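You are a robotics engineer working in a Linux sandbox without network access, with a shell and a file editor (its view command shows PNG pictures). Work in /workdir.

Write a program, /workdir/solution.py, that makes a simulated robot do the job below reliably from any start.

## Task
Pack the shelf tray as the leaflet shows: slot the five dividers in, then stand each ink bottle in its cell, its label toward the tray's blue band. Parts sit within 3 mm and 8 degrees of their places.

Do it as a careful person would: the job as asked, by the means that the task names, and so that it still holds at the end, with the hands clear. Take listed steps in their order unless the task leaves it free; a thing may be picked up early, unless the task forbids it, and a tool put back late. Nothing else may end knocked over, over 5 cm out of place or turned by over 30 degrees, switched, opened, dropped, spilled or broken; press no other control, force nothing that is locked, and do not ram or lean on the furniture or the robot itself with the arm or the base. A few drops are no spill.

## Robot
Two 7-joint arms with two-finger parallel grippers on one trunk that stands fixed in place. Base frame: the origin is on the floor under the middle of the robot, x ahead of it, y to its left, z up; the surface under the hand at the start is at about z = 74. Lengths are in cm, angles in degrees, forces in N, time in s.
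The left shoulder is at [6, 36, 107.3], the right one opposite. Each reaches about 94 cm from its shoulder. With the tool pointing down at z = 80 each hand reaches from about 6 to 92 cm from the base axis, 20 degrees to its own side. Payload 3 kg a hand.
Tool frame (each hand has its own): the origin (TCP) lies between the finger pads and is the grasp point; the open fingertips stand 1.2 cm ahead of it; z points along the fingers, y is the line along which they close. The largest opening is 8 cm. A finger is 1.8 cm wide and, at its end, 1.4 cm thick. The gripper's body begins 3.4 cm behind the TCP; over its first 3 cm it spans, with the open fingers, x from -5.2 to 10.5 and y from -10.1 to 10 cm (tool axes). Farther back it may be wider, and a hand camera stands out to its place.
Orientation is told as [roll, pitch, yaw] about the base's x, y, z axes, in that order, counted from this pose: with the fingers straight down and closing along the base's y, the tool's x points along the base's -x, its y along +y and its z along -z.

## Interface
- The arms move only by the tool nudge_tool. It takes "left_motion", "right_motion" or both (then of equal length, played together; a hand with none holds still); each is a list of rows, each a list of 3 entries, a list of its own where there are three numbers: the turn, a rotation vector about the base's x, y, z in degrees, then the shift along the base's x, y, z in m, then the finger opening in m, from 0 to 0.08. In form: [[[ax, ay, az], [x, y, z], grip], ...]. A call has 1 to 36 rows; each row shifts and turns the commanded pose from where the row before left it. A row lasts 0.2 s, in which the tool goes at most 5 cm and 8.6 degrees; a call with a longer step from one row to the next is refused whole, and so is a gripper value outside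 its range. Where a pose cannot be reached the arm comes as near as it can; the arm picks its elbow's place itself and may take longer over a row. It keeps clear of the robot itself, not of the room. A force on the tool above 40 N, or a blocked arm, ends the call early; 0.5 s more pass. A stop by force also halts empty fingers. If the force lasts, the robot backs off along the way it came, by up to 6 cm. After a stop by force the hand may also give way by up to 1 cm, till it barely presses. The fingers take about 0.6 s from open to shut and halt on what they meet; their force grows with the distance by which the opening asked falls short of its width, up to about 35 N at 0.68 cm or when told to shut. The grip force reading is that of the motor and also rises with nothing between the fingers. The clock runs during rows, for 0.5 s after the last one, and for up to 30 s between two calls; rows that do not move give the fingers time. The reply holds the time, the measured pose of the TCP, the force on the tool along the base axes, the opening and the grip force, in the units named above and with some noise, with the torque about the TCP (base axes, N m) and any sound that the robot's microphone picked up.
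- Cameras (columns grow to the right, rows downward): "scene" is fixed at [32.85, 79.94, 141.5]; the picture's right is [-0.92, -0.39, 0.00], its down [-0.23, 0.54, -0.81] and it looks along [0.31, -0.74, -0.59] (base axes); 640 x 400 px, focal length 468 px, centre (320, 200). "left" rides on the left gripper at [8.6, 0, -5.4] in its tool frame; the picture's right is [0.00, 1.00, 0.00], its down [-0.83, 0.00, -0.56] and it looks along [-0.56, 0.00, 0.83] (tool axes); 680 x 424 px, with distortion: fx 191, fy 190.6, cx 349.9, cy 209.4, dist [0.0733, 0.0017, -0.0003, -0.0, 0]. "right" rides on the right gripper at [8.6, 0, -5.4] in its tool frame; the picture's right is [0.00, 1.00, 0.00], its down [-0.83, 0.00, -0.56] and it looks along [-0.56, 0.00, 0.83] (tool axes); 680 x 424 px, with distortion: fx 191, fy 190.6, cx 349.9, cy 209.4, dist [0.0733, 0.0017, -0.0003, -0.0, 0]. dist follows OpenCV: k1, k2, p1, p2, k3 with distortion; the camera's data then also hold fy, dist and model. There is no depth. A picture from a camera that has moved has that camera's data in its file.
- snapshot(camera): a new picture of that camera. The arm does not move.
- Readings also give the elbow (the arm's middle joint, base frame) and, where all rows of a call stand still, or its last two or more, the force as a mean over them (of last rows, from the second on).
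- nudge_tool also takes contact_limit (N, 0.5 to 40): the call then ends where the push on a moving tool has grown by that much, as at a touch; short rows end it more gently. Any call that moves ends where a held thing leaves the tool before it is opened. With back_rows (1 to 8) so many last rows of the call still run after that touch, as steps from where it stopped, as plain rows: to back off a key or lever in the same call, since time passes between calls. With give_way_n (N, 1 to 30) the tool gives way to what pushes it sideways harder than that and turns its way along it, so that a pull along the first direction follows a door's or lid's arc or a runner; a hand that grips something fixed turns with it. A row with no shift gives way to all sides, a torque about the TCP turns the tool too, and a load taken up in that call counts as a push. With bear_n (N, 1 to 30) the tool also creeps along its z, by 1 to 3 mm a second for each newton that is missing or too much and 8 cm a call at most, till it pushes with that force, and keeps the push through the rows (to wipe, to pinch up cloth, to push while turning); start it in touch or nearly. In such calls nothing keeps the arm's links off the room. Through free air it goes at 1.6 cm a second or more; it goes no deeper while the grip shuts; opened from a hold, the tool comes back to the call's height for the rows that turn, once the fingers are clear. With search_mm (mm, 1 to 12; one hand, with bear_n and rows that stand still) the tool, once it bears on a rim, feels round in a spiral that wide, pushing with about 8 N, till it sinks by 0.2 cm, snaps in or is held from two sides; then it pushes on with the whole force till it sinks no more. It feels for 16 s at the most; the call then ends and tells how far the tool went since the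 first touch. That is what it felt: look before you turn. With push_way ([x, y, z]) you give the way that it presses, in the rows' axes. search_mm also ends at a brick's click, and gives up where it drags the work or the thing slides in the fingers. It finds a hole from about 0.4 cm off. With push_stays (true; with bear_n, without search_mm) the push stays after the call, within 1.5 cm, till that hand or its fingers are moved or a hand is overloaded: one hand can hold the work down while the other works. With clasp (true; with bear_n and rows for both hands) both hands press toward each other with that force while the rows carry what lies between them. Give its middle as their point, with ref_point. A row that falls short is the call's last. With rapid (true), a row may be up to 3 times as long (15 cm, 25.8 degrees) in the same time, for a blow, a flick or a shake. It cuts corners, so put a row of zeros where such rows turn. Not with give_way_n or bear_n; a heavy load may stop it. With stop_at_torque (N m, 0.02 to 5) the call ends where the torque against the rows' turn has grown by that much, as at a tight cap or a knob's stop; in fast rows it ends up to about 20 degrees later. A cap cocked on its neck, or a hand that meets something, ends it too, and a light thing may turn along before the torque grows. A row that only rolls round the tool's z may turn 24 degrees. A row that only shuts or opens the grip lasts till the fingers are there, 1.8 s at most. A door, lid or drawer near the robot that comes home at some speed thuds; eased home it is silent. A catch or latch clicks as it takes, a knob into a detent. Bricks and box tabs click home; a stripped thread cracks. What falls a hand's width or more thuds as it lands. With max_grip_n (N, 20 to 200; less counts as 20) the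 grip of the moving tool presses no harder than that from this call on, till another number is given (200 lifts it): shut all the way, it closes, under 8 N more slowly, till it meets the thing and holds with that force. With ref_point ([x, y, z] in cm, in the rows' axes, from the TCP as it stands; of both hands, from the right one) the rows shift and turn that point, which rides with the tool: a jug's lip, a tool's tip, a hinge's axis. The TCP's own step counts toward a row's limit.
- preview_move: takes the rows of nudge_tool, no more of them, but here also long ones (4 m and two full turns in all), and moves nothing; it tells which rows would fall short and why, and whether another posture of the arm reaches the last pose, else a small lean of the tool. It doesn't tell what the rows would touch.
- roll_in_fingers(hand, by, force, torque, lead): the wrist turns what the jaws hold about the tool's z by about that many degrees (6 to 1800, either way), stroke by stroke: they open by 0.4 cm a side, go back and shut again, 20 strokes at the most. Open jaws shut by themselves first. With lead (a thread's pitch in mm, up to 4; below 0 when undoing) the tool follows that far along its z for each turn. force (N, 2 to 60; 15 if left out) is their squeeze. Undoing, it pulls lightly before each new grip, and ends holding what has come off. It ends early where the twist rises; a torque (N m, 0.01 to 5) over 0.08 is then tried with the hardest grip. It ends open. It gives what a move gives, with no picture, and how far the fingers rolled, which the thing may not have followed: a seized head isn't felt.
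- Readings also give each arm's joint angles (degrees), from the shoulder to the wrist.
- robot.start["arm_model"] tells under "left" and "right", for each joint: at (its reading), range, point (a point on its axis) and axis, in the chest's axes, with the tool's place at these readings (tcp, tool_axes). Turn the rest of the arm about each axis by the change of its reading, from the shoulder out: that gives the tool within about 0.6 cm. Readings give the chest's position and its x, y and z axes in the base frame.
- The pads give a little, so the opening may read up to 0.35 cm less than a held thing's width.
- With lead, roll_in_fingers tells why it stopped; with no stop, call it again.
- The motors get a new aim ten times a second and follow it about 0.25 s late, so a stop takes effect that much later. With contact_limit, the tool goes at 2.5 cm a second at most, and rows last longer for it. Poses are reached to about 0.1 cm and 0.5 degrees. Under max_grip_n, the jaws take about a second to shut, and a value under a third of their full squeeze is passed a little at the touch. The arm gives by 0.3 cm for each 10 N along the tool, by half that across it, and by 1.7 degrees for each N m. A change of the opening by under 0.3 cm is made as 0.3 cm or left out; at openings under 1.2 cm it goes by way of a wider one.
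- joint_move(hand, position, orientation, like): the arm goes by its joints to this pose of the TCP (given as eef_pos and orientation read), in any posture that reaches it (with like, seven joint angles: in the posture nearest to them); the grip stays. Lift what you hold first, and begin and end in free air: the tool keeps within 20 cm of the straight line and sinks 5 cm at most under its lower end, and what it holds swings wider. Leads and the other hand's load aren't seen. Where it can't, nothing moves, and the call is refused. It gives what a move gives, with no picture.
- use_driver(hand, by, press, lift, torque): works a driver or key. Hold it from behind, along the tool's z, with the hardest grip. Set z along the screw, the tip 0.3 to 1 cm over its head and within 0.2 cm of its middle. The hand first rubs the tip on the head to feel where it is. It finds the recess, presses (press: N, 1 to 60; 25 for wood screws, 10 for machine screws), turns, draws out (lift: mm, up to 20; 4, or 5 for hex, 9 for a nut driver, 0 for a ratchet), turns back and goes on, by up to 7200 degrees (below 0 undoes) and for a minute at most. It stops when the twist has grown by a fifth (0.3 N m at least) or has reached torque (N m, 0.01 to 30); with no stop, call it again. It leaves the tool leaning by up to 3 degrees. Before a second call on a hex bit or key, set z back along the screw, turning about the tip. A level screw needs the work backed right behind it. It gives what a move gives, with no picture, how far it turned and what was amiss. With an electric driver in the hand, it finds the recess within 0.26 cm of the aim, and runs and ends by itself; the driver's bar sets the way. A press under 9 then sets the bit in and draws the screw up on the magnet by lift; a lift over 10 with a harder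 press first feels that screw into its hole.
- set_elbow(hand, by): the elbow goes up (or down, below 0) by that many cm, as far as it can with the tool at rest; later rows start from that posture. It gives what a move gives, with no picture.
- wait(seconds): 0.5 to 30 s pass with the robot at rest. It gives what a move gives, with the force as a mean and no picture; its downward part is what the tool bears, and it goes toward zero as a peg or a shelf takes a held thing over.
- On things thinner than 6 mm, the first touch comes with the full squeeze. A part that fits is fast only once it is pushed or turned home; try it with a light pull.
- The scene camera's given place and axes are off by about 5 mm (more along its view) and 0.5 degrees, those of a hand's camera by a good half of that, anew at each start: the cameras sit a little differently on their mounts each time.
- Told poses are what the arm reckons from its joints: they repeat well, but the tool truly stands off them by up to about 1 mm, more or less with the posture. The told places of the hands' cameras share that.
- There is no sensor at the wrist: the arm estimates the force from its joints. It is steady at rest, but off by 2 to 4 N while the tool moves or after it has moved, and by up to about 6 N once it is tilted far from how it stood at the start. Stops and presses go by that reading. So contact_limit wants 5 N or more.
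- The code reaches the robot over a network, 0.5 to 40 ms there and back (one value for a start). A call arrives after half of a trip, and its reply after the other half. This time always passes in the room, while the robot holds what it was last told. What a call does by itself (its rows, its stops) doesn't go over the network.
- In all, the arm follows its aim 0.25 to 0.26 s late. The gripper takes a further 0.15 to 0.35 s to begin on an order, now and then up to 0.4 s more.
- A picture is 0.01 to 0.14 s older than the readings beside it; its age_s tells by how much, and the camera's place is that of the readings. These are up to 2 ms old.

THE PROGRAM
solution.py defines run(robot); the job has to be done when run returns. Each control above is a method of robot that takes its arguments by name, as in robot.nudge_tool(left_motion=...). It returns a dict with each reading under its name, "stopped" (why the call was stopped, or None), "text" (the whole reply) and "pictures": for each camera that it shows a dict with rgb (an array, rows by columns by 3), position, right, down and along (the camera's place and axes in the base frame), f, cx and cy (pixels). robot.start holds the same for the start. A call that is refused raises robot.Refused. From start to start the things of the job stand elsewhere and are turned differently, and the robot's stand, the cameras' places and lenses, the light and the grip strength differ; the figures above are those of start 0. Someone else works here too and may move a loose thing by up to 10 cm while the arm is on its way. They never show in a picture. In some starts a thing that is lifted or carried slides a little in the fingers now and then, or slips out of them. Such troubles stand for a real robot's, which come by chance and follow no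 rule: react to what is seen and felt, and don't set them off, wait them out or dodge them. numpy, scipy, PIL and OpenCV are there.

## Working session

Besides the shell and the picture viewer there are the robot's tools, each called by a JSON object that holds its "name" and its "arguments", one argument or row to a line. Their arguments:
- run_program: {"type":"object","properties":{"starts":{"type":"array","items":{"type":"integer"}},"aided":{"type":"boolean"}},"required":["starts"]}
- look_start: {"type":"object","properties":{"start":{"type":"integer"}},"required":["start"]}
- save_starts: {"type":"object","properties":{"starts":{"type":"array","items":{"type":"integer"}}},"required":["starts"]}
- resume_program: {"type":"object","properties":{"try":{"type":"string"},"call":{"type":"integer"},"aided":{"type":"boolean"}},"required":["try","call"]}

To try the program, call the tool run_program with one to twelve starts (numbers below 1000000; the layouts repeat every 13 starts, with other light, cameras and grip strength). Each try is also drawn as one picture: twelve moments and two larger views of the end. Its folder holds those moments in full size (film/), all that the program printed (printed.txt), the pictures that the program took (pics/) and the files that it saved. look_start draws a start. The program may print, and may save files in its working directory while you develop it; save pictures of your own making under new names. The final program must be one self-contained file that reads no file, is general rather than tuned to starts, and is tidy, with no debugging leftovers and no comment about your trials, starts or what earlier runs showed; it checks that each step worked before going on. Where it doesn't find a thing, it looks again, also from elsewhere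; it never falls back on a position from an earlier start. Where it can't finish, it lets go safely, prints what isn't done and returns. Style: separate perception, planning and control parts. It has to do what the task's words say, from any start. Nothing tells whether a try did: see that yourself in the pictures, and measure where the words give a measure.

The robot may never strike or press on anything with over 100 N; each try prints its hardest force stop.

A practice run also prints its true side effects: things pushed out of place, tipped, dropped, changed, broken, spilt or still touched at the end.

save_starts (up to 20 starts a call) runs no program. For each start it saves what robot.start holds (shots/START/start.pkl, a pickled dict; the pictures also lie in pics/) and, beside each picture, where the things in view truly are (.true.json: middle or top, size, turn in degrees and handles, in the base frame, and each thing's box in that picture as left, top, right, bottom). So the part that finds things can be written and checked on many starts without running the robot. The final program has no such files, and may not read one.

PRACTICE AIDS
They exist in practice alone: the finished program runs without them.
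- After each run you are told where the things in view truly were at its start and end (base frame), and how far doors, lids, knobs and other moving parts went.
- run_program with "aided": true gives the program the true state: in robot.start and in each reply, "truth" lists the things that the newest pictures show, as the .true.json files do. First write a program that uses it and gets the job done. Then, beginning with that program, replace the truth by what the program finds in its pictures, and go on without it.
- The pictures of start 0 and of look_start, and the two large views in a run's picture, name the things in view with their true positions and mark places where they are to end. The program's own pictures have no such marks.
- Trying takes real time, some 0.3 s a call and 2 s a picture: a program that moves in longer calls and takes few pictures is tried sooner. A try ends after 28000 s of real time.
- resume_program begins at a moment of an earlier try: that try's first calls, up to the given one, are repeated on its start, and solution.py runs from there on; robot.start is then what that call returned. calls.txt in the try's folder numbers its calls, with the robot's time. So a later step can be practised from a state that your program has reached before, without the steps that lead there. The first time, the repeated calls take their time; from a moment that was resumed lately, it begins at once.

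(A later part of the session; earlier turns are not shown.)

```bash
cd /workdir; cat src/2_card.py src/3_bottle.py
```

```text
# ======================================================================================
# Perception: the tray and the dividers, by the flutes that show on their cut edges
# ======================================================================================

FLUTE_PITCH = 0.765
FLUTES_ASIDE = (-0.08, -0.075)      # the pattern lies off the middle of the card


def strips_along(a, b, pieces):
    """Straight pieces of a cut edge, as rows of middle and half-length vector."""
    a, b = np.array(a, float), np.array(b, float)
    return [(a + (b - a) * (k + 0.5) / pieces, (b - a) / pieces / 2 * 0.86) for k in range(pieces)]


def rim_strips():
    x, y = TRAY_HALF - CARD / 2
    strips = [strip for side in (-1, 1) for strip in strips_along((-x, side * y, 0), (x, side * y, 0), 5)
              + strips_along((side * x, -y, 0), (side * x, y, 0), 2)]
    return moved_strips(frame(*FLUTES_ASIDE, TRAY_HEIGHT), np.array(strips))


def top_strips(long):
    x = 12.5 if long else 5.0
    return np.array(strips_along((-x, 0, DIVIDER_HEIGHT), (x, 0, DIVIDER_HEIGHT), 5 if long else 2))


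def moved_strips(pose, strips):
    return np.stack([apply(pose, strips[:, 0]), strips[:, 1] @ pose[:3, :3].T], 1)


def flute_marks(view, pose, strips, search, blocks=()):
    """Finds each strip's chequered pattern sideways of its place. Also counts the strips that should show."""
    along = np.linspace(-1, 1, 49)
    aside = np.arange(-search - 0.3, search + 0.301, 0.04)
    length = np.linalg.norm(strips[:, 1], axis=1)
    normal = np.cross([0, 0, 1], strips[:, 1]) / length[:, None]
    line = strips[:, None, 0] + along[None, :, None] * strips[:, None, 1]
    seen = view.sees(apply(pose, line) + [0, 0, 0.05], blocks)
    patch = view.colours(apply(pose, line[:, None] + aside[None, :, None, None] * normal[:, None, None]))
    red = patch[..., 0]
    contrast = red / (red.mean((1, 2), keepdims=True) + 0.15)
    weight = ndimage.gaussian_filter1d(seen * 1.0, 2, axis=1, mode="constant") * seen
    weight /= weight.sum(1, keepdims=True) + 1e-9
    contrast -= (contrast * weight[:, None]).sum(2, keepdims=True)

    def amplitude(pitch):
        wave = np.exp(2j * np.pi * along * length[:, None] / pitch) * weight
        return np.abs((contrast * wave[:, None]).sum(2))

    strength = amplitude(FLUTE_PITCH)
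    clutter = (amplitude(FLUTE_PITCH * 1.6) + amplitude(FLUTE_PITCH * 0.7)) / 2
    strength = ndimage.gaussian_filter1d(strength, 2.0, axis=1)
    rows = np.arange(len(strips))
    best = strength[:, 6:-6].argmax(1) + 6
    low, peak, high = (strength[rows, best + k] for k in (-1, 0, 1))
    offset = aside[best] + 0.04 * np.clip((high - low) / (2 * (2 * peak - low - high) + 1e-9), -1, 1)
    middle = (line * weight[..., None]).sum(1)
    found_at = apply(pose, middle + offset[:, None] * normal)
    pixels = view.project(found_at)
    way = view.project(found_at + 0.1 * (strips[:, 1] / length[:, None]) @ pose[:3, :3].T) - pixels
    normals = way[:, ::-1] * [1, -1] / (np.linalg.norm(way, axis=1, keepdims=True) + 1e-9)
    across = np.abs(((view.project(found_at + 0.1 * normal @ pose[:3, :3].T) - pixels) * normals).sum(1))
    expected = (seen.mean(1) > 0.55) & (np.minimum(across, np.linalg.norm(way, axis=1)) > 0.55)
    clutter = ndimage.uniform_filter1d(clutter, 7, axis=1)[rows, best]
    found = (seen.mean(1) > 0.55) & (peak > 0.008) & (peak > 2.5 * clutter) & (peak >= np.maximum(low, high))
    sigma = 0.12 + 0.6 * clutter / (peak + 1e-9) + 0.01 * across * 10
    marks = Marks(view, middle[found], pixels[found], normals[found], sigma[found])
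    return marks, (found | expected).sum()


def fit_strips(views, pose, strips, blocks=(), searches=(0.8, 0.3), spread=(1.0, 1.0, 5.0)):
    """Slides a thing on the table until its cut edges lie on the flutes that the views show."""
    x = np.zeros(3)
    for search in searches:
        hits = [flute_marks(view, shifted(pose, x), strips, search, blocks) for view in views]

        def misses(x):
            return np.concatenate([marks.misses(shifted(pose, x)) for marks, _ in hits])

        x = solve(misses, x, spread, rounds=6)
    count = sum(count for _, count in hits)
    return Fit(shifted(pose, x), (np.abs(misses(x)) < 5).sum() / max(2, count), count)


def calibrate(views, pose, strips, blocks=()):
    """Finds the error of one camera's mount, and the tray's pose, from views taken with the hand turned."""
    mount = views[0].mount
    x = np.zeros(9)

    def misses(x):
        mount.error = shifted(np.eye(4), x[3:])
        return np.concatenate([marks.misses(shifted(pose, x[:3])) for marks in hits])

    for search in (1.0, 0.5, 0.25):
        hits = [flute_marks(view, shifted(pose, x[:3]), strips, search, blocks)[0] for view in views]
        x = solve(misses, x, (1, 1, 3, 0.3, 0.3, 0.3, 0.3, 0.3, 0.3), rounds=6)
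        agreeing = (np.abs(misses(x)) < 4).sum()
    return Fit(shifted(pose, x[:3]), agreeing / (len(views) * len(strips)), agreeing)


def divider_half(kind):
    return LONG_HALF if kind == "long" else SHORT_HALF


def divider_blocks(pose, kind):
    half = divider_half(kind)
    return [Block(pose @ frame(z=DIVIDER_HEIGHT / 2), (half - EAR_LENGTH, CARD / 2, DIVIDER_HEIGHT / 2)),
            Block(pose @ frame(z=DIVIDER_HEIGHT - EAR_HEIGHT / 2), (half, CARD / 2, EAR_HEIGHT / 2))]


class DividerHold:
    """Follows a divider in the fingers by the pattern on its top edge, which the camera sees end on."""

    def __init__(self, view, kind, pose):
        self.first = self.pose = inverse(view.tool) @ pose
        half = divider_half(kind)
        edge = grid(np.arange(-half, half, 0.06), (0,), (DIVIDER_HEIGHT,))
        self.edge = apply(self.pose, edge)
        distance = np.linalg.norm(self.edge - CAMERA_MOUNT[:3, 3], axis=1)
        self.usable = view.inside(view.project(apply(pose, edge)), 8) & (np.abs(self.edge[:, 0]) > 1.8) & (distance < 15)
        self.pattern = self._pattern(view, self.edge)

    def _pattern(self, view, edges):
        across = cv2.blur(view.rgb[..., 0], (3, 1))
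        light = np.log(view.sample(view.project(apply(view.tool, edges)), across) + 0.1)
        light = np.clip(light - ndimage.gaussian_filter1d(light, 8, axis=-1), -0.5, 0.5)[..., self.usable]
        return light / (np.linalg.norm(light, axis=-1, keepdims=True) + 1e-9)

    def measure(self, views):
        """Updates the divider's pose in the tool's frame; tells whether the pictures showed it."""
        def slide(x):
            return rigid([x[0], 0, x[1]], turn([0, x[2], 0]))

        def match(tries):
            edges = np.array([apply(slide(x), self.edge) for x in tries])
            alike = np.mean([self._pattern(view, edges) @ self.pattern for view in views], axis=0)
            return alike - 0.03 * np.linalg.norm(tries / [0.5, 0.5, 5], axis=1)

        best = np.zeros(3)
        if match(best[None])[0] < 0.9:
            for scale in (1.0, 0.25, 0.06):
                tries = best + scale * grid(np.linspace(-0.9, 0.9, 13), np.linspace(-0.9, 0.9, 13), np.linspace(-12, 12, 17))
                best = tries[match(tries).argmax()]
        shown = match(best[None])[0] > 0.6
        if shown:
            self.pose = slide(best) @ self.first
        return shown


# ======================================================================================
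# Perception: the bottles, by their coloured outlines, cap tops and labels
# ======================================================================================

BODY_ROUNDING = 0.5
DISC_RADIUS = 0.98
EDGE_INSET = 0.7        # pixels by which a glossy thing's colour ends short of its outline
LABEL_HALF, LABEL_LOW, LABEL_HIGH = 1.72, 2.16, 4.41


def bottle_blocks(pose):
    cap = (BOTTLE_HEIGHT - SHOULDER_HEIGHT) / 2
    return [Block(pose @ frame(z=SHOULDER_HEIGHT / 2), (BOTTLE_HALF, BOTTLE_HALF, SHOULDER_HEIGHT / 2), BODY_ROUNDING),
            Block(pose @ frame(z=SHOULDER_HEIGHT + cap), (CAP_RADIUS, CAP_RADIUS, cap), CAP_RADIUS)]


def disc_outline():
    outs = np.array([frame(yaw=yaw)[:3, 0] for yaw in range(0, 360, 36)])
    return np.array([DISC_RADIUS * outs + [0, 0, BOTTLE_HEIGHT], np.cross([0, 0, 1], outs), outs])


def bottle_outline(eye, labelled):
    """Where the colour ends for an eye in the bottle's frame: points, their tangents and outward ways."""
    half = np.array([BOTTLE_HALF, BOTTLE_HALF, SHOULDER_HEIGHT / 2]) - BODY_ROUNDING
    axes, rows = np.eye(3), []
    for k in range(3):
        for a, b in grid((-1, 1), (-1, 1))[..., None] * axes[[k - 1, k - 2]]:
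            middle = (a + b) * half + [0, 0, SHOULDER_HEIGHT / 2]
            out = np.cross(axes[k], middle - eye)
            out *= np.sign(out @ (a + b)) / np.linalg.norm(out)
            if min(out @ a, out @ b) > -0.05:
                rows += [(middle + t * half * axes[k] + BODY_ROUNDING * out, axes[k], out)
                         for t in (-0.9, -0.45, 0, 0.45, 0.9)]
    if eye[2] - BOTTLE_HEIGHT > 0.3 * np.linalg.norm(eye[:2]):
        rows += list(disc_outline().transpose(1, 0, 2))
    if labelled and -eye[1] - BOTTLE_HALF > 0.3 * np.linalg.norm(eye[::2] - [0, LABEL_HIGH]):
        for x in (-1.3, 0, 1.3):
            rows += [((x, -BOTTLE_HALF, LABEL_LOW), axes[0], axes[2]), ((x, -BOTTLE_HALF, LABEL_HIGH), axes[0], -axes[2])]
    return np.array(rows).reshape(-1, 3, 3).transpose(1, 0, 2)


def edge_marks(view, colour, pose, outline, search, blocks=()):
    """Finds where a colour ends, up to search cm from each point of an outline. Also counts those in sight."""
    points, tangents, outs = outline
    placed = apply(pose, points)
    seen = view.sees(placed, blocks)
    if not seen.any():
        return Marks(view, np.zeros((0, 3)), np.zeros((0, 2)), np.zeros((0, 2)), np.zeros(0)), 0
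    points, placed = points[seen], placed[seen]
    pixels = view.project(placed)
    way = view.project(placed + 0.05 * tangents[seen] @ pose[:3, :3].T) - pixels
    normals = way[:, ::-1] * [1, -1] / (np.linalg.norm(way, axis=1, keepdims=True) + 1e-9)
    normals *= np.sign(((view.project(placed + 0.05 * outs[seen] @ pose[:3, :3].T) - pixels) * normals).sum(1))[:, None]
    reach = max(2.0, search * view.focal[0] / np.linalg.norm(placed - view.eye, axis=1).mean())
    steps = np.arange(-np.ceil(reach) - 3, np.ceil(reach) + 3.1, 0.5)
    line = pixels[:, None] + steps[None, :, None] * normals[:, None]
    rgb = sum(view.sample(line + k * (normals[:, ::-1] * [1, -1])[:, None]) for k in (-1, 0, 1)) / 3
    like = likeness(ndimage.uniform_filter1d(rgb, 3, axis=1), colour, faint=0.06)
    tint = rgb - rgb.mean(-1, keepdims=True)
    across = tint[:, :-10] - tint[:, 10:]
    across /= np.linalg.norm(across, axis=-1, keepdims=True) + 1e-6
    fall = ((tint[:, 3:-7] - tint[:, 7:-3]) * across).sum(-1)
    gate = np.maximum(like[:, :-10], like[:, 2:-8]) * (1 - 0.9 * like[:, 10:])
    crest = (fall[:, 1:-1] >= np.maximum(fall[:, :-2], fall[:, 2:])) * (fall * gate)[:, 1:-1]
    best = (crest * np.exp(-0.5 * (steps[6:-6] / reach) ** 2)).argmax(1) + 1
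    rows = np.arange(len(points))
    low, peak, high = (fall[rows, best + k] for k in (-1, 0, 1))
    offset = steps[best + 5] + 0.5 * np.clip((high - low) / (2 * (2 * peak - low - high) + 1e-9), -1, 1)
    found = (crest[rows, best - 1] > 0.015) & (gate[rows, best] > 0.3)
    marks = Marks(view, points[found], (pixels + (offset[:, None] + EDGE_INSET) * normals)[found], normals[found],
                  0.25 + 0.02 / peak[found])
    return marks, len(points)


def own_cap(pose):
    return Block(pose @ frame(z=6.7), (1.3, 1.3, 1.0))


def fit_outline(views, colour, outline, place, spread, blocks=(), searches=(0.8, 0.4, 0.2)):
    """Fits the pose place(x) to the views; outline(view, pose) gives the points at which the colour ends."""
    x = np.zeros(len(spread))
    for search in searches:
        pose = place(x)
        hits = [edge_marks(view, colour, pose, outline(view, pose), search, [own_cap(pose), *blocks]) for view in views]

        def misses(x):
            pose = place(x)
            return np.concatenate([marks.misses(pose) for marks, _ in hits])

        x = solve(misses, x, spread)
    count = sum(count for _, count in hits)
    return Fit(place(x), (np.abs(misses(x)) < 3).sum() / max(12, count), count)


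def fit_bottle(views, colour, pose, spread, blocks=(), labelled=False, searches=(0.8, 0.4, 0.2)):
    """Fits a bottle near a pose: on its level if spread has three entries, freely if it has six."""
    def outline(view, pose):
        return bottle_outline(apply(inverse(pose), view.eye), labelled)

    middle = frame(z=BOTTLE_HEIGHT / 2)
    return fit_outline(views, colour, outline, lambda x: shifted(pose @ middle, x) @ inverse(middle), spread, blocks, searches)


def bottle_filling(view, colour, pose, blocks=()):
    """How much of a bottle's coloured surface is in sight, and how well the picture fits there."""
    band = grid((-1.2, 0, 1.2), (-BOTTLE_HALF,), (1.3, 4.9))
    points = np.vstack([apply(frame(yaw=yaw), band) for yaw in (0, 90, 180, 270)]
                       + [grid((-1.55, 1.55), (-1.55, 1.55), (SHOULDER_HEIGHT,)), grid((-0.4, 0.4), (-0.4, 0.4), (BOTTLE_HEIGHT,))])
    normals = np.repeat([[0, -1, 0], [1, 0, 0], [0, 1, 0], [-1, 0, 0], [0, 0, 1]], [6, 6, 6, 6, 8], axis=0)
    rays = apply(inverse(pose), view.eye) - points
    placed = apply(pose, points)
    seen = ((rays * normals).sum(1) > 0.25 * np.linalg.norm(rays, axis=1)) & view.sees(
        placed, [own_cap(pose), *blocks])
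    return seen.sum() / 14, likeness(view.colours(placed), colour)[seen].sum() / max(1, seen.sum())


def label_evidence(view, colour, pose, blocks=()):
    """For each of the four faces, from -y round by +x: above 0 where the label shows, below 0 where it doesn't."""
    evidence = np.zeros(4)
    for k in range(4):
        face = pose @ frame(yaw=90 * k)
        label = apply(face, grid(np.linspace(-1.2, 1.2, 5), (-BOTTLE_HALF,), (2.6, 3.0, 3.4, 3.8, 4.1)))
        ray = view.eye - label[12]
        slant, distance = -face[:3, 1] @ ray / np.linalg.norm(ray), np.linalg.norm(ray)
        seen = view.sees(label, blocks)
        if slant < 0.2 or seen.sum() < 6:
            continue
        rgb = view.colours(label)[seen]
        coloured = likeness(rgb, colour).mean()
        pale = ((hue_of(rgb)[1] < 0.25) & (rgb.max(-1) > 0.25)).mean()
        weight = seen.mean() * ramp(slant, 0.15, 0.45) * min(1.0, (25 / distance) ** 2)
        evidence[k] = weight * (ramp(coloured, 0.35, 0.15) * ramp(pale, 0.3, 0.6) - ramp(coloured, 0.5, 0.8))
    return evidence


def cap_tops(view, step=0.2):
    """Guesses at standing bottles: coloured discs in dark rings, at the height of a cap. Rows of colour, x, y."""
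    xs, ys = (np.arange(c - 32, c + 32, step) for c in view.eye[:2])
    plane = grid(xs, ys, [TABLE_Z + BOTTLE_HEIGHT]).reshape(len(xs), len(ys), 3)
    pixels = view.project(plane)
    rgb = view.sample(pixels)
    rise = view.eye[2] - plane[0, 0, 2]
    usable = view.inside(pixels, 6) & (np.linalg.norm(plane - view.eye, axis=-1) < 2.6 * rise)
    radius = np.linalg.norm(grid(*[np.arange(-8, 9) * step] * 2), axis=1).reshape(17, 17)

    def mean(image, low, high):
        kernel = ((radius >= low) & (radius < high)).astype(np.float32)
        return cv2.filter2D(image.astype(np.float32), -1, kernel / kernel.sum())

    value = rgb.max(-1)
    dark = ramp(mean(value, 1.15, 1.4) / (mean(value, 0, 0.85) + 0.01), 0.95, 0.45)
    guesses = []
    for colour in COLOURS:
        score = mean(likeness(rgb, colour), 0, 0.85) * dark * usable
        peaks = np.argwhere((score > 0.35) & (score == ndimage.maximum_filter(score, 15)))
        guesses += [(score[i, j], colour, xs[i], ys[j]) for i, j in peaks]
    return [guess[1:] for guess in sorted(guesses, reverse=True)[:24]]


def fit_standing(views, colour, pose, blocks=()):
    """The best fit of an upright bottle near a pose; its yaw is only known to a quarter turn."""
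    fits = [fit_bottle(views, colour, pose @ frame(yaw=yaw), (1, 1, 30), blocks) for yaw in (0, 30, 60)]
    return max(fits, key=lambda fit: fit.share)


class BottleHold:
    """Follows a bottle in the fingers by its outline as the camera saw it at the grasp."""

    def __init__(self, view, colour, pose, labelled):
        self.colour = colour
        self.first = self.pose = inverse(view.tool) @ pose
        points, tangents, outs = outline = bottle_outline(apply(inverse(pose), view.eye), labelled)
        marks, _ = edge_marks(view, colour, pose, outline, 0.2, [own_cap(pose)])
        found = (points[:, None] == marks.points).all(2).any(1)
        ahead = Marks(view, marks.points + 0.1 * outs[found], marks.pixels, marks.normals, marks.sigma)
        off = 0.1 * marks.misses(pose) / (marks.misses(pose) - ahead.misses(pose))
        self.outline = np.array([marks.points + off[:, None] * outs[found], tangents[found], outs[found]])[:, np.abs(off) < 0.2]

    def measure(self, views):
        """Updates the bottle's pose in the tool's frame; tells whether the pictures showed it."""
        def place(x):
            return rigid([x[0], 0, x[1]], turn([0, x[2], 0])) @ self.first @ frame(yaw=x[3])

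        views = [view.from_tool() for view in views]
        fits = [fit_outline(views, self.colour, lambda *_: self.outline, place, spread, (), searches)
                for spread, searches in (((0.03, 0.03, 0.3, 0.4), (0.1,)), ((0.1, 0.1, 1.5, 1.5), (0.3, 0.2, 0.1)),
                                         ((0.4, 0.4, 6.0, 6.0), (1.0, 0.6, 0.3, 0.15)))]
        best = max(zip(fits, (0.12, 0.08, 0.0)), key=lambda pair: pair[0].share + pair[1])[0]
        if best.share > 0.4:
            self.pose = best.pose
        return best.share > 0.4
```

```bash
cd /workdir; cat src/4_table.py src/4_zstray.py dev/old_stray.py
```

```text
# ======================================================================================
# Perception: where things are on the table
# ======================================================================================

MAP_STEP = 0.25
MAP_X, MAP_Y = np.arange(24, 110, MAP_STEP), np.arange(-62, 66, MAP_STEP)

# Rack frame: origin on the table under the long divider's slot, x along that slot.
RACK_THICKNESS, RAIL_HEIGHT = 0.8, 2.6
RACK_MIDDLE, RACK_HALF = (0.0, -7.0), (13.5, 8.5)
RACK_SLOTS = [frame(z=RACK_THICKNESS)] + [frame(x, -9.5, RACK_THICKNESS, 90) for x in (-7.5, -2.0, 3.5, 9.0)]

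# Leaflet frame: origin in the middle of its front foot, y toward its back.
LEAFLET_HALF, LEAFLET_LEAN, LEAFLET_LENGTH = 21.2, 20.0, 30.0


def brownness(rgb):
    hue, saturation = hue_of(rgb)
    return ramp(np.abs(hue - 33), 12, 7) * ramp(saturation, 0.3, 0.42)


def paperness(rgb):
    return ramp((rgb[..., 0] - rgb[..., 2]) / (rgb[..., 0] + 0.05), 0.04, 0.09) * ramp(hue_of(rgb)[1], 0.35, 0.28)


def thin_lines(rgb):
    """Thin dark brown lines on a pale ground, as the tray's rim looks from afar."""
    blue = np.log(cv2.GaussianBlur(rgb[..., 2], (0, 0), 0.6) + 0.05)
    groove = cv2.morphologyEx(blue, cv2.MORPH_BLACKHAT, np.ones((5, 5)))
    warm = ramp((rgb[..., 0] - rgb[..., 2]) / (rgb[..., 0] + 0.05), 0.05, 0.2)
    return ramp(groove, 0.02, 0.2) * warm * ramp(cv2.blur(brownness(rgb), (11, 11)), 0.8, 0.5)


def table_map(views, height, feature):
    """A feature of the pictures, laid on a level plane over the table and averaged over the views."""
    plane = grid(MAP_X, MAP_Y, [TABLE_Z + height]).reshape(len(MAP_X), len(MAP_Y), 3)
    total, weights = 0.0, 0.02
    for view in views:
        distance = np.linalg.norm(plane - view.eye, axis=-1)
        steep = (view.eye[2] - TABLE_Z - height) / distance
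        seen = np.repeat(np.repeat(view.sees(plane[::4, ::4]), 4, 0), 4, 1)[:len(MAP_X), :len(MAP_Y)]
        weight = seen * steep * (steep > 0.35) * np.minimum(1, 25 / distance) ** 2
        total, weights = total + weight * feature(view.colours(plane)), weights + weight
    return (total / weights).astype(np.float32)


def map_distance(block):
    return block.distance(grid(MAP_X, MAP_Y, [TABLE_Z])).reshape(len(MAP_X), len(MAP_Y))


def best_places(image, plus, minus, yaws, count):
    """Poses at which a map is high on one set of points and low on another, the best first, with scores."""
    size = int(np.linalg.norm(np.vstack([plus, minus]), axis=1).max() / MAP_STEP) + 2
    best, best_yaw = np.full(image.shape, -1.0), np.zeros(image.shape)
    for yaw in yaws:
        kernel = np.zeros((2 * size + 1, 2 * size + 1), np.float32)
        for points, sign in ((plus, 1), (minus, -1)):
            cells = np.rint(points @ frame(yaw=yaw)[:2, :2].T / MAP_STEP).astype(int) + size
            np.add.at(kernel, tuple(cells.T), sign / len(points))
        score = cv2.filter2D(image, -1, cv2.GaussianBlur(kernel, (0, 0), 0.8), borderType=cv2.BORDER_CONSTANT)
        best_yaw[score > best] = yaw
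        best = np.maximum(best, score)
    peaks = sorted(np.argwhere(best == ndimage.maximum_filter(best, 13)).tolist(), key=lambda p: -best[tuple(p)])
    return [(frame(MAP_X[i], MAP_Y[j], TABLE_Z, best_yaw[i, j]), best[i, j]) for i, j in peaks[:count]]


def rectangle(half_x, half_y):
    """Points round a rectangle, as many on a short side as on a long one."""
    steps = np.linspace(-1, 1, 80)
    return np.vstack([grid(steps * half_x, (-half_y, half_y)), grid((-half_x, half_x), steps * half_y)])


def tray_guesses(views):
    half = TRAY_HALF - CARD / 2
    flanks = np.vstack([rectangle(*half + 0.9), rectangle(*half + 1.2), rectangle(*half - 0.9)])
    lines = np.sqrt(table_map(views, TRAY_HEIGHT, thin_lines))
    return [pose for pose, _ in best_places(lines, rectangle(*half), flanks, np.arange(0, 180, 2), 4)]


def band_evidence(view, tray, blocks=()):
    """Above 0 where the picture shows the blue band on the tray's -y wall or none on the other."""
    evidence = 0.0
    for sign, pose in ((1, tray), (-1, tray @ frame(yaw=180))):
        ends = (-11, -10, -9, -8.2, 8.2, 9, 10, 11)
        points = apply(pose, grid(ends, (-TRAY_HALF[1],), np.arange(0.2, 2.7, 0.3))).reshape(len(ends), -1, 3)
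        rays = view.eye - points[:, 3]
        slant = rays @ -pose[:3, 1] / np.linalg.norm(rays, axis=1)
        rgb = view.colours(points)
        blue = ramp(((rgb[..., 2] - rgb[..., 0]) / (rgb[..., 2] + 0.05)).max(1), 0.14, 0.28)
        evidence += sign * (view.sees(points, blocks).all(1) * ramp(slant, 0.15, 0.4) * (blue - 0.35)).mean()
    return evidence


def rack_guesses(brown):
    """Poses of the middle of the rack's board, but for a half turn."""
    half = np.array(RACK_HALF)
    board = np.vstack([rectangle(*half - inset) for inset in (0.5, 1.0, 2.0, 5.0)])
    around = np.vstack([rectangle(*half + outset) for outset in (0.5, 1.0, 2.0)])
    return [pose for pose, _ in best_places(brown, board, around, np.arange(0, 180, 2), 3)]


def rack_strips():
    return np.vstack([moved_strips(frame(*FLUTES_ASIDE) @ slot, top_strips(k == 0)) for k, slot in enumerate(RACK_SLOTS)])


def fit_rack(views, middle, blocks=()):
    fits = [fit_strips(views, middle @ frame(yaw=yaw) @ inverse(frame(*RACK_MIDDLE)), rack_strips(), blocks, (1.4, 0.6, 0.3))
            for yaw in (0, 180)]
    return max(fits, key=lambda fit: fit.share)


def fit_tray(views, guesses, blocks=()):
    """The guess at the tray, refined, with which the most of its rim agrees."""
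    fits = [fit_strips(views, pose, rim_strips(), blocks, searches, (3, 3, 5))
            for pose in guesses for searches in ((1.2, 0.6), (4.0, 1.2, 0.6))]
    return max(fits, key=lambda fit: fit.share * fit.count)


def leaflet_blocks(views, tray):
    across = np.linspace(-1, 1, 60) * (LEAFLET_HALF - 0.5)
    beside = grid((-LEAFLET_HALF - 1, LEAFLET_HALF + 1), np.linspace(0, 2, 10))
    paper = table_map(views, 0, paperness) * (map_distance(Block(tray, (*TRAY_HALF, 1))) > 4)
    pose, score = best_places(paper, grid(across, (0.4, 0.8, 1.5, 3)),
                              np.vstack([grid(across, (-0.4, -0.8, -1.5)), beside]), np.arange(-130, -49, 2), 1)[0]
    slab = pose @ rigid([0, 0, 0], turn([-LEAFLET_LEAN, 0, 0])) @ frame(0, 4, LEAFLET_LENGTH / 2)
    return [Block(slab, (LEAFLET_HALF + 1, 4, LEAFLET_LENGTH / 2))] if score > 0.3 else []


def carton_blocks(brown, rack):
    """Large brown things other than the rack."""
    places = grid(MAP_X, MAP_Y, [TABLE_Z])
    away = map_distance(Block(rack @ frame(*RACK_MIDDLE), (*RACK_HALF, 1))) > 10
    labels, count = ndimage.label(ndimage.binary_opening((cv2.blur(brown, (17, 17)) > 0.5) & away, np.ones((17, 17))))
    blocks = []
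    for k in range(1, count + 1):
        middle, size, angle = cv2.minAreaRect(places[labels.ravel() == k, :2].astype(np.float32))
        blocks.append(Block(frame(*middle, TABLE_Z + 6, angle), (size[0] / 2 + 1, size[1] / 2 + 1, 6)))
    return blocks


# ======================================================================================
# Perception: a part that has fallen, in whatever pose
# ======================================================================================

def depth_map(view, blocks):
    """For each pixel, how far away the nearest block or the table is."""
    height, width = view.rgb.shape[:2]
    pixels = grid(np.arange(0.5, height, 2), np.arange(0.5, width, 2))[:, ::-1]
    rays = view.rays(pixels)
    depth = (view.eye[2] - TABLE_Z) / np.maximum(-rays[:, 2], 0.05)
    for block in blocks:
        corners = view.project(apply(block.pose, grid(*[(-half, 0, half) for half in block.half])))
        near = ((pixels > corners.min(0) - 6) & (pixels < corners.max(0) + 6)).all(1)
        share = block.entry(view.eye, view.eye + depth[near, None] * rays[near])
        depth[near] *= np.clip(share, 0.01, 1)
    return cv2.resize(depth.reshape(height // 2, -1).astype(np.float32), (width, height), interpolation=cv2.INTER_NEAREST)


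def widened(mask, size):
    return cv2.dilate(mask.astype(np.float32), np.ones((size, size)))


def bottle_maps(view, colour, taken):
    """From -1 to 1, how well each pixel fits a bottle's glass, its glass or label, and its cap."""
    coloured = likeness(view.rgb, colour)
    dark = ramp(view.rgb.max(-1), 0.6, 0.4) * ramp(np.ptp(view.rgb, axis=-1), 0.16, 0.1) * (1 - coloured)
    pale = ramp(view.rgb.min(-1), 0.3, 0.5) * ramp(hue_of(view.rgb)[1], 0.3, 0.2)
    body = 2 * coloured * (1 - 0.5 * taken) - 1
    return [body, body + pale, 2 * dark - 1]


def divider_maps(view, taken, fluted, creases):
    """How well each pixel fits a divider's face and its fluted edge, and the doubled direction of its outline."""
    brown = brownness(view.rgb)
    light = cv2.GaussianBlur(np.log(view.rgb + 0.08), (0, 0), 0.7)
    dx, dy = (cv2.Sobel(light, cv2.CV_32F, *order) / 8 for order in ((1, 0), (0, 1)))
    cos, sin = (dx * dx - dy * dy).mean(-1), (2 * dx * dy).mean(-1)
    strength = np.sqrt(np.hypot(cos, sin))
    sharp = cv2.morphologyEx(strength, cv2.MORPH_TOPHAT, np.ones((7, 7)))
    outline = ramp(sharp, 0.008, 0.04) * (1 - 0.8 * creases) * widened(brown, 3) / (strength ** 2 + 1e-9)
    face = brown * (1 - taken * (1 - 0.5 * creases)) - (1 - brown) - brown * ramp(sharp, 0.02, 0.06)
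    xx, xy, yy = (cv2.Sobel(light.mean(-1), cv2.CV_32F, *order) / 4 for order in ((2, 0), (1, 1), (0, 2)))
    chequer = cv2.GaussianBlur(np.abs(np.abs(xx + yy) - np.hypot(xx - yy, 2 * xy)), (0, 0), 0.8)
    flutes = 1.5 * ramp(chequer, 0.02, 0.07) * widened(brown, 3) * (1 - fluted) - 0.5
    return [face, flutes, cos * outline, sin * outline]


class Clues:
    """What one picture tells of a stray part, once the known things in it are accounted for."""

    def __init__(self, view, kind, screens, lookalikes, cut_edges=()):
        self.view = view
        self.depth = depth_map(view, [*view.fingers, *screens])

        def shown(blocks):
            depth = depth_map(view, blocks)
            return widened((depth < depth_map(view, []) - 0.01) & (depth < self.depth + 0.1), 5)

        if kind in COLOURS:
            maps = bottle_maps(view, kind, shown(lookalikes))
        else:
            bends = np.abs(cv2.Laplacian(1 / self.depth[::2, ::2], cv2.CV_32F)) * self.depth[::2, ::2]
            creases = cv2.resize(np.float32(bends > 0.004), self.depth.shape[::-1])
            maps = divider_maps(view, shown(lookalikes), shown(cut_edges), creases)
        maps = np.dstack(maps).astype(np.float32)
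        self.maps = {blur: cv2.GaussianBlur(maps, (0, 0), blur) for blur in (0.7, 1.5, 3.0)}

    def read(self, points, blur=1.5):
        """The maps' values at points, 0 where these are hidden; and their pixels."""
        pixels = self.view.project(points)
        in_front = np.linalg.norm(points - self.view.eye, axis=-1) < self.view.sample(pixels, self.depth) + 0.5
        return self.view.sample(pixels, self.maps[blur]) * (self.view.inside(pixels) & in_front)[..., None], pixels


def stray_places(clues, count=3):
    """Points over the table at which the pictures agree on a colour that nothing known explains."""
    axes = MAP_X[::4], MAP_Y[::4], TABLE_Z + np.arange(0.3, 11)
    points = grid(*axes)
    votes = np.array([clue.read(points)[0][:, 0] for clue in clues])
    score = np.maximum(votes, 0).sum(0) + 0.6 * np.minimum(votes, 0).sum(0)
    score = ndimage.uniform_filter(np.maximum(score, -0.3).reshape([len(axis) for axis in axes]), 3)
    peaks = np.flatnonzero((score == ndimage.maximum_filter(score, 7)) & (score > 0.2))
    return points[peaks[np.argsort(-score.ravel()[peaks])[:count]]]


def climb(merit, places, rotations, sizes):
    """A random search from many poses for the few with the most merit; sizes scales its steps along and about their axes."""
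    rng = np.random.default_rng(0)

    def scores(blur):
        return np.concatenate([merit(places[k:k + 2000], rotations[k:k + 2000], blur) for k in range(0, len(places), 2000)])

    score = scores(3.0)
    for keep, scale, blur in ((150, 1.2, 3.0), (110, 1.0, 3.0), (80, 0.7, 3.0), (60, 0.5, 3.0), (50, 0.4, 1.5), (40, 0.3, 1.5),
                              (24, 0.2, 1.5), (12, 0.2, 1.5), (12, 0.12, 0.7), (8, 0.1, 0.7), (8, 0.06, 0.7)):
        best = np.argsort(-score)[:keep]
        steps = rng.normal(size=(keep, 40, 6)) * scale * sizes * (rng.random((keep, 40, 6)) < 0.5) * (np.arange(40) > 0)[:, None]
        places = (places[best, None] + steps[..., :3] @ rotations[best].transpose(0, 2, 1)).reshape(-1, 3)
        rotations = np.repeat(rotations[best], 40, 0) @ turn(steps[..., 3:].reshape(-1, 3))
        score = scores(blur)
        best = score.reshape(keep, 40).argmax(1) + 40 * np.arange(keep)
        places, rotations, score = places[best], rotations[best], score[best]
    return [(rigid(places[k], rotations[k]), score[k]) for k in np.argsort(-score)]


def divider_edges(kind, step):
    """Pieces of a divider's outline: middles, vectors along them, and outward ways."""
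    ear, body, middle = divider_half(kind), divider_half(kind) - EAR_LENGTH, DIVIDER_HEIGHT - EAR_HEIGHT
    side = np.array([(body, 0), (body, middle), (ear, middle), (ear, DIVIDER_HEIGHT)])
    corners = np.vstack([side, side[::-1] * [-1, 1], side[:1]])
    lines = list(zip(corners, corners[1:]))
    slots, low, high = (SLOTS_X, middle, DIVIDER_HEIGHT - 0.4) if kind == "long" else ((0,), 0.4, middle)
    for x in slots:
        lines += [((x - 0.18, low), (x - 0.18, high)), ((x + 0.18, high), (x + 0.18, low))]
    rows = []
    for a, b in np.insert(lines, 1, 0, axis=2):
        count = int(np.ceil(np.linalg.norm(b - a) / step))
        out = np.cross([0, 1, 0], b - a) / np.linalg.norm(b - a)
        rows += [(a + (b - a) * (k + 0.5) / count, (b - a) / count, out) for k in range(count)]
    return np.array(rows).transpose(1, 0, 2)


def stray_dividers(clues, kind, middle, hints, relief, count=30000):
    """Poses of a divider that lies or stands near a point, with their merits; the likeliest first."""
    centre = np.array([0, 0, DIVIDER_HEIGHT / 2])
    half = divider_half(kind)
    edges, alongs, outs = divider_edges(kind, half / 5.5)
    face = np.vstack([grid(np.linspace(1.6 - half, half - 1.6, 8), (0,), (0.45, 1.35)),
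                      grid(np.linspace(0.6 - half, half - 0.6, 8), (0,), (2.25, 3.15))])
    fluted = np.abs(outs[:, 2]) > 0.9
    lengths = np.linalg.norm(alongs, axis=1)

    def merit(places, rotations, blur):
        to_base = rotations.transpose(0, 2, 1)
        rim, inner, across = places[:, None] + (edges - centre) @ to_base, places[:, None] + (face - centre) @ to_base, rotations[:, None, :, 1]
        total = -30 * np.maximum(TABLE_Z - rim[..., 2].min(1), 0)
        for clue in clues:
            rays = (clue.view.eye - places)[:, None] @ rotations + centre - edges
            rays /= np.linalg.norm(rays, axis=-1, keepdims=True)
            side, cut = np.sign(rays[..., 1:2]) * CARD / 2, (rays * outs).sum(-1)
            values = clue.read(inner + side[:, :1] * across, blur)[0]
            total += values[..., 0].mean(1) * np.abs(rays[..., 1]).mean(1) * 2 * half * DIVIDER_HEIGHT * W[0]
            outline = rim + side * np.where(cut > 0, -1, 1)[..., None] * across
            values, pixels = clue.read(outline, blur)
            u, v = np.moveaxis(clue.view.project(outline + 0.1 * alongs @ to_base) - pixels, -1, 0)
            fit = -(values[..., 2] * (u * u - v * v) + values[..., 3] * 2 * u * v) / (u * u + v * v + 1e-9)
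            total += W[1] * (fit * lengths * np.sqrt(1 - (rays * alongs).sum(-1) ** 2 / lengths ** 2)).sum(1) * (1 + 0.4 * blur)
            total += W[2] * (clue.read(rim[:, fluted], blur)[0][..., 1] * (np.maximum(cut, 0) * lengths)[:, fluted]).sum(1)
        return total

    rng = np.random.default_rng(0)
    roll = rng.choice([-90, 0, 90], count) + rng.normal(size=count) * rng.choice([2, 25], count)
    pitch = rng.normal(size=count) * rng.choice([1, 90 / half], count)
    yaw = rng.choice([yaw_of(hint) for hint in hints], count) + rng.normal(size=count) * rng.choice([1, 10, 180], count)
    rotations = Rotation.from_euler("xyz", np.column_stack([roll, pitch, yaw]), degrees=True).as_matrix()
    places = middle + rng.normal(size=(count, 3)) * rng.choice([1.5, 4], count)[:, None]
    places += rotations[..., 0] * rng.normal(size=(count, 1)) * half / 3
    rim = places[:, None] + (edges - centre) @ rotations.transpose(0, 2, 1)
    places[:, 2] += (relief.at(rim[..., 0], rim[..., 1]) - rim[..., 2]).max(1) + CARD / 2 - 1.8 * (rng.random(count) < 0.3)
    hinted = np.array([hint @ frame(x, 0, centre[2]) for hint in hints for x in np.arange(-half, half, 0.15)])
    places, rotations = np.vstack([places, hinted[:, :3, 3]]), np.vstack([rotations, hinted[:, :3, :3]])
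    return [(pose @ frame(*-centre), score) for pose, score in climb(merit, places, rotations, np.array([half / 4, 0.6, 0.6, 16, 50 / half, 50 / half]))]
W=[0.5,1.0,2.0]
# ======================================================================================
# Perception: a bottle that has fallen, in whatever pose
# ======================================================================================

class Clues:
    """What one picture tells of a stray bottle, once the known things in it are accounted for."""

    def __init__(self, view, colour, screens, lookalikes):
        self.view = view
        height, width = view.rgb.shape[:2]
        pixels = grid(np.arange(0.5, height, 2), np.arange(0.5, width, 2))[:, ::-1]
        ends = view.eye + 200 * view.rays(pixels)

        def depth_map(blocks):
            depth = np.ones(len(ends), np.float32)
            for block in blocks:
                corners = view.project(apply(block.pose, grid(*[(-half, 0, half) for half in block.half])))
                near = ((pixels > corners.min(0) - 6) & (pixels < corners.max(0) + 6)).all(1)
                depth[near] = np.minimum(depth[near], block.entry(view.eye, ends[near]))
            return cv2.resize(200 * depth.reshape(height // 2, -1), (width, height), interpolation=cv2.INTER_NEAREST)

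        self.depth = depth_map([*view.fingers, *screens])
        coloured = likeness(view.rgb, colour)
        taken = cv2.erode(depth_map(lookalikes), np.ones((5, 5))) < 200
        dark = ramp(view.rgb.max(-1), 0.6, 0.4) * ramp(np.ptp(view.rgb, axis=-1), 0.16, 0.1) * (1 - coloured)
        pale = ramp(view.rgb.min(-1), 0.3, 0.5) * ramp(hue_of(view.rgb)[1], 0.3, 0.2)
        body = 2 * coloured * np.where(taken, 0.5, 1) - 1
        self.maps = cv2.GaussianBlur(np.dstack([body, body + pale, 2 * dark - 1]).astype(np.float32), (0, 0), 1.0)

    def read(self, points):
        """At each point, from -1 to 1, how well the picture fits glass, glass or label, and cap; 0 if hidden."""
        pixels = self.view.project(points)
        in_front = np.linalg.norm(points - self.view.eye, axis=-1) < self.view.sample(pixels, self.depth) + 0.5
        return self.view.sample(pixels, self.maps) * (self.view.inside(pixels) & in_front)[..., None]


def bottle_skin():
    """Patches of a bottle's surface: middles, outward vectors as long as their areas, and which clue they show."""
    rows = []
    for yaw in range(0, 360, 90):
        face = frame(yaw=yaw)
        for x, z in grid((-1.65, -0.55, 0.55, 1.65), (0.6, 1.6, 2.7, 3.9, 5.1)):
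            rows.append((*apply(face, (x, -BOTTLE_HALF + 0.1, z)), *-1.25 * face[:3, 1], LABEL_LOW < z < LABEL_HIGH))
        rows += [(*apply(face, (x, 1.7, SHOULDER_HEIGHT)), 0, 0, 1.5, 0) for x in (0, 1.6)]
        rows += [(*apply(face, (0.4, 0.4, BOTTLE_HEIGHT)), 0, 0, 1.5, 0)]
        rows += [(*apply(face, (x, y, 0)), 0, 0, -2.2, 0) for x, y in ((0, 1.5), (1.5, 1.5))]
    for yaw, z in grid(range(0, 360, 30), (6.3, 7.3)):
        out = frame(yaw=yaw)[:3, 0]
        rows.append((*CAP_RADIUS * 0.95 * out[:2], z, *1.2 * out, 2))
    rows = np.array(rows, float)
    return rows[:, :3], rows[:, 3:6], rows[:, 6].astype(int)


def stray_places(clues, count=3):
    """Points over the table at which the pictures agree on glass of a colour that nothing known explains."""
    axes = MAP_X[::4], MAP_Y[::4], TABLE_Z + np.arange(1.0, 11)
    points = grid(*axes)
    votes = np.array([clue.read(points)[:, 0] for clue in clues])
    score = np.maximum(votes, 0).sum(0) + 0.6 * np.minimum(votes, 0).sum(0)
    score = ndimage.uniform_filter(score.reshape([len(axis) for axis in axes]), 3)
    peaks = np.flatnonzero((score == ndimage.maximum_filter(score, 7)) & (score > 0.5))
    return points[peaks[np.argsort(-score.ravel()[peaks])[:count]]]


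def stray_poses(clues, middle, blocks, count=4):
    """Rough poses of a bottle whose body lies near a point, by a random search; the likeliest first."""
    rng = np.random.default_rng(0)
    points, outs, kinds = bottle_skin()
    body = bottle_blocks(frame(z=0.15))[0]
    body.half = tuple(np.array(body.half) - 0.3)
    centre = np.array([0, 0, SHOULDER_HEIGHT / 2])
    space = middle + grid(*[np.arange(-20, 21) * 0.45] * 3)
    room = np.min([space[:, 2] - TABLE_Z] + [block.distance(space) for block in blocks if block.distance(middle) < 9], 0)

    def merit(places, rotations):
        placed = places[:, None] + (points - centre) @ rotations.transpose(0, 2, 1)
        solid = np.concatenate([placed, (placed[:, ::3] + places[:, None]) / 2], 1)
        free = ndimage.map_coordinates(room.reshape(41, 41, 41), np.moveaxis(solid - middle, -1, 0) / 0.45 + 20,
                                       order=1, mode="nearest")
        total = -3 * np.maximum(0.1 - free, 0).sum(1) - 5 * np.maximum(free.min(1) - 0.4, 0)
        for clue in clues:
            eye = ((clue.view.eye - places)[:, None] @ rotations) + centre
            rays = eye - points
            area = np.maximum((rays * outs).sum(-1) / np.linalg.norm(rays, axis=-1), 0) * (body.entry(eye, points) >= 1)
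            total += (area * clue.read(placed)[:, np.arange(len(points)), kinds]).sum(1)
        return total

    places = middle + rng.normal(size=(4000, 3)) * 1.2
    rotations = Rotation.random(len(places), rng).as_matrix()
    scores = merit(places, rotations)
    for keep, scale in ((80, 1.2), (70, 1.0), (50, 0.7), (40, 0.5), (30, 0.35), (20, 0.25), (12, 0.15), (12, 0.1)):
        best = np.argsort(-scores)[:keep]
        steps = rng.normal(size=(keep, 40, 6)) * scale * (np.arange(40) > 0)[:, None]
        places = (places[best, None] + 0.6 * steps[..., :3]).reshape(-1, 3)
        rotations = turn(16 * steps[..., 3:].reshape(-1, 3)) @ np.repeat(rotations[best], 40, 0)
        scores = merit(places, rotations)
        best = scores.reshape(keep, 40).argmax(1) + 40 * np.arange(keep)
        places, rotations, scores = places[best], rotations[best], scores[best]
    return [rigid(places[k] - rotations[k] @ centre, rotations[k]) for k in np.argsort(-scores)[:count]]


def settled(pose):
    """A bottle's pose, made quite upright if it nearly is, and then put on the level that it is nearest to."""
    if pose[2, 2] < 0.995:
        return pose
    levels = TABLE_Z + np.array([0, TRAY_FLOOR, RACK_THICKNESS, TRAY_HEIGHT])
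    level = levels[np.abs(levels - pose[2, 3]).argmin()]
    return frame(*apply(pose, [0, 0, 4])[:2], level if abs(level - pose[2, 3]) < 0.3 else pose[2, 3], yaw_of(pose))
```

```bash
cd /workdir; cat src/5_world.py
```

```text
# ======================================================================================
# Perception: what the pictures add up to
# ======================================================================================

@dataclass(eq=False)
class Part:
    """A divider (of kind "long" or "short") or a bottle (its kind is its colour)."""
    kind: str
    pose: np.ndarray
    place: np.ndarray = None        # its pose in the tray's frame, once it is packed
    held: bool = False
    missing: bool = False           # it is not where it was last seen
    seen_from: float = 99.0         # how near the camera was that gave its pose
    faces: np.ndarray = field(default_factory=lambda: np.zeros(4))      # evidence of a bottle's label
    eyes: list = field(default_factory=list)        # from where its label has been looked for
    failures: int = 0               # how often picking it up or finding it has failed

    @property
    def name(self):
        return f"{self.kind} {'bottle' if self.is_bottle else 'divider'}"

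    @property
    def is_bottle(self):
        return self.kind in COLOURS

    @property
    def is_loose(self):
        return self.place is None and not self.held

    @property
    def is_upright(self):
        return self.pose[2, 2] > 0.995

    @property
    def is_labelled(self):
        """Whether it is known which face of a bottle bears the label."""
        return self.faces[0] - self.faces[1:].max() > 0.3

    def blocks(self, pose=None):
        pose = self.pose if pose is None else pose
        return bottle_blocks(pose) if self.is_bottle else divider_blocks(pose, self.kind)

    def put(self, pose):
        """Notes that it is somewhere new, turned in some unknown way."""
        self.pose, self.place, self.missing, self.seen_from = pose, None, False, 99.0
        self.faces, self.eyes = np.zeros(4), []


def tray_blocks(pose, solid=False):
    (x, y), z = TRAY_HALF, TRAY_HEIGHT / 2
    if solid:
        return [Block(pose @ frame(z=z), (x, y, z))]
    return [Block(pose @ frame(z=TRAY_FLOOR / 2), (x, y, TRAY_FLOOR / 2))] + [
        block for side in (-1, 1) for block in (Block(pose @ frame(0, side * (y - CARD / 2), z), (x, CARD / 2, z)),
                                                Block(pose @ frame(side * (x - CARD / 2), 0, z), (CARD / 2, y, z)))]


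def rack_blocks(pose):
    board = Block(pose @ frame(*RACK_MIDDLE, RACK_THICKNESS / 2), (*RACK_HALF, RACK_THICKNESS / 2))
    rail = (RAIL_HEIGHT - RACK_THICKNESS) / 2
    return [board] + [Block(pose @ slot @ frame(0, side * 0.7, rail), (4.1 if k else 9.6, 0.5, rail))
                      for k, slot in enumerate(RACK_SLOTS) for side in (-1, 1)]


class World:
    """The things on the table, kept up to date from every picture."""

    def __init__(self):
        self.tray = None
        self.tray_missing = False
        self.rack = None
        self.fixed = []
        self.parts = []

    def of_kind(self, kind):
        return [part for part in self.parts if part.kind == kind]

    def at_hand(self, kind):
        """The parts of a kind that wait to be packed, each in a known place and upright."""
        return [part for part in self.of_kind(kind) if part.is_loose and not part.missing and part.is_upright]

    def packed_at(self, place):
        return next((part for part in self.parts if part.place is not None
                     and np.linalg.norm(part.place[:2, 3] - place[:2, 3]) < 0.5), None)

    def blocks(self, *but, solid_tray=False):
        blocks = list(self.fixed)
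        if self.tray is not None:
            blocks += tray_blocks(self.tray, solid_tray)
        if self.rack is not None:
            blocks += rack_blocks(self.rack)
        return blocks + [block for part in self.parts if part not in but for block in part.blocks()]

    def screens(self, *but):
        """What may hide things from a camera."""
        blocks = [] if self.tray is None else tray_blocks(self.tray)
        return blocks + [block for part in self.parts if part not in but and not part.missing for block in part.blocks()]

    def on_open_table(self, pose):
        """Whether a bottle in this pose stands on the table, beside the tray and the rack."""
        bases = tray_blocks(self.tray, True) + ([] if self.rack is None else rack_blocks(self.rack)[:1])
        return pose[2, 2] > 0.995 and pose[2, 3] < TABLE_Z + 0.3 and all(base.distance(pose[:3, 3]) > 1.5 for base in bases)

    def move_tray(self, pose):
        self.tray, self.tray_missing = pose, False
        for part in self.parts:
            if part.place is not None:
                part.pose = pose @ part.place

    def tray_strips(self):
        return np.vstack([rim_strips()] + [moved_strips(part.place, top_strips(part.kind == "long"))
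                                           for part in self.parts if part.place is not None and not part.is_bottle])

    def track_tray(self, view):
        """Refits the tray; tells whether the picture shows it well."""
        fit = fit_strips([view], self.tray, self.tray_strips(), self.screens(), (0.7, 0.3), (0.3, 0.3, 1.0))
        shown = fit.count >= 4 and fit.share >= 0.5
        near = tray_blocks(self.tray, True)[0].distance(view.eye) < 22
        if shown and (near or gap(fit.pose, self.tray)[0] > 0.5):
            self.move_tray(fit.pose)
        elif near and fit.count >= 6 and fit.share < 0.3:
            self.tray_missing = True
        return shown

    def track_bottles(self, view):
        """Refits the standing bottles that the picture shows, and notes those that have gone or come."""
        shown, strangers = [], []
        for colour, x, y in cap_tops(view):
            guess = frame(x, y, TABLE_Z)
            near = [part for part in self.of_kind(colour) if np.linalg.norm(part.pose[:2, 3] - (x, y)) < 3.2]
            screens = self.screens(*near)
            if any(not part.is_loose for part in near) or bottle_filling(view, colour, guess, screens)[1] < 0.5:
                continue
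            fit = fit_standing([view], colour, guess, screens)
            if fit.share < 0.5 or bottle_filling(view, colour, fit.pose, screens)[1] < 0.7 or not self.on_open_table(fit.pose):
                continue
            if near:
                self._refit(near[0], fit.pose, view)
                shown.append(near[0])
            else:
                strangers.append((colour, fit.pose))
        for part in self.parts:
            if part.is_bottle and part.is_loose and part not in shown:
                sight, filling = bottle_filling(view, part.kind, part.pose, self.screens(part))
                part.missing |= sight > 0.5 and filling < 0.35 and np.linalg.norm(part.pose[:3, 3] - view.eye) < 50
        for colour, pose in strangers:
            part = self._claim(colour, pose, shown)
            if part:
                self._refit(part, pose, view)
                shown.append(part)
        for part in shown:
            self.weigh_label(part, view)
        return shown

    def _claim(self, colour, pose, shown):
        """The bottle that has turned up at a new place."""
        if len(self.of_kind(colour)) < len(ROWS_Y):
            self.parts.append(Part(colour, pose))
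            return self.parts[-1]
        free = [part for part in self.of_kind(colour) if part.is_loose and part not in shown]
        part = min(free, key=lambda part: gap(part.pose, pose)[0] - 30 * part.missing, default=None)
        if part:
            part.put(pose)
        return part

    @staticmethod
    def _refit(part, pose, view):
        pose = pose @ frame(yaw=90 * np.round((yaw_of(part.pose) - yaw_of(pose)) / 90))
        shift, angle = gap(part.pose, pose)
        distance = np.linalg.norm(pose[:3, 3] - view.eye)
        if shift > 1.0 or angle > 20 or part.missing:
            part.put(pose)
        if distance < 1.2 * part.seen_from or distance < 25:
            part.pose, part.seen_from = pose, distance
        part.missing = False

    def clues(self, part, views):
        """What pictures tell of a missing bottle."""
        twins = [other for other in self.of_kind(part.kind) if other is not part and not other.missing]
        lookalikes = self.fixed + [block for twin in twins for block in twin.blocks()]
        if part.kind == "blue":
            lookalikes.append(Block(self.tray @ frame(0, -TRAY_HALF[1], 1.15), (TRAY_HALF[0], 0.05, 0.7)))
        return [Clues(view, part.kind, self.screens(part), lookalikes) for view in views]

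    def find_fallen(self, part, clues):
        """Fits a missing bottle in any pose to pictures from several sides; tells whether it was found."""
        views, screens = [clue.view for clue in clues], self.screens(part)
        for middle in stray_places(clues, 2):
            fits = [fit_bottle(views, part.kind, pose, (0.4, 0.4, 0.4, 8, 8, 8), screens, False, (0.6, 0.4, 0.2))
                    for pose in stray_poses(clues, middle, screens + rack_blocks(self.rack))]
            fit = max(fits, key=lambda fit: fit.share)
            if fit.share > 0.45 and fit.count >= 25:
                part.put(settled(fit.pose))
                return True
        return False

    def refit(self, part, view):
        """Fits a part that should be near its known pose to a close picture; tells whether it is there."""
        screens = self.screens(part)
        if part.is_bottle:
            spread = (0.5, 0.5, 10) if part.is_upright else (0.3, 0.3, 0.3, 3, 3, 3)
            fit = fit_bottle([view], part.kind, part.pose, spread, screens, part.is_labelled, (0.6, 0.3, 0.2))
            there = fit.share > 0.4 and bottle_filling(view, part.kind, fit.pose, screens)[1] > 0.55
        else:
            fit = fit_strips([view], part.pose, top_strips(part.kind == "long"), screens, (0.6, 0.25), (0.01, 0.3, 1.0))
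            there = fit.share > 0.5
        if there:
            part.pose, part.missing = fit.pose, False
        return there

    def sits(self, part, view):
        """A picture's vote on whether a packed part is in its place: 2 for, -1 against, 0 if it doesn't tell."""
        screens = self.screens(part)
        if part.is_bottle:
            if view.eye[2] - part.pose[2, 3] - BOTTLE_HEIGHT < 0.4 * np.linalg.norm(view.eye - part.pose[:3, 3]):
                return 0
            fit = fit_outline([view], part.kind, lambda *_: disc_outline(), lambda x: part.pose @ frame(*x), (0.3, 0.3),
                              screens, (0.4, 0.2))
            return 0 if fit.count < 9 else 2 if fit.share > 0.45 and gap(fit.pose, part.pose)[0] < 0.4 else -1
        strips = top_strips(part.kind == "long")
        fit = fit_strips([view], part.pose, strips, screens, (0.4,), (0.01, 0.3, 2.0))
        stray = np.linalg.norm(apply(fit.pose, strips[:, 0]) - apply(part.pose, strips[:, 0]), axis=1).max()
        return 0 if fit.count < 2 else 2 if fit.share > 0.5 and stray < 0.25 else -1

    def weigh_label(self, part, view):
        """Adds what a picture tells of a bottle's label, and turns the bottle's frame to the likeliest face."""
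        part.faces = np.clip(part.faces + label_evidence(view, part.kind, part.pose, self.screens(part)), -1, 1)
        if not part.held:
            face = part.faces.argmax()
            part.pose, part.faces = part.pose @ frame(yaw=90 * face), np.roll(part.faces, -face)
```

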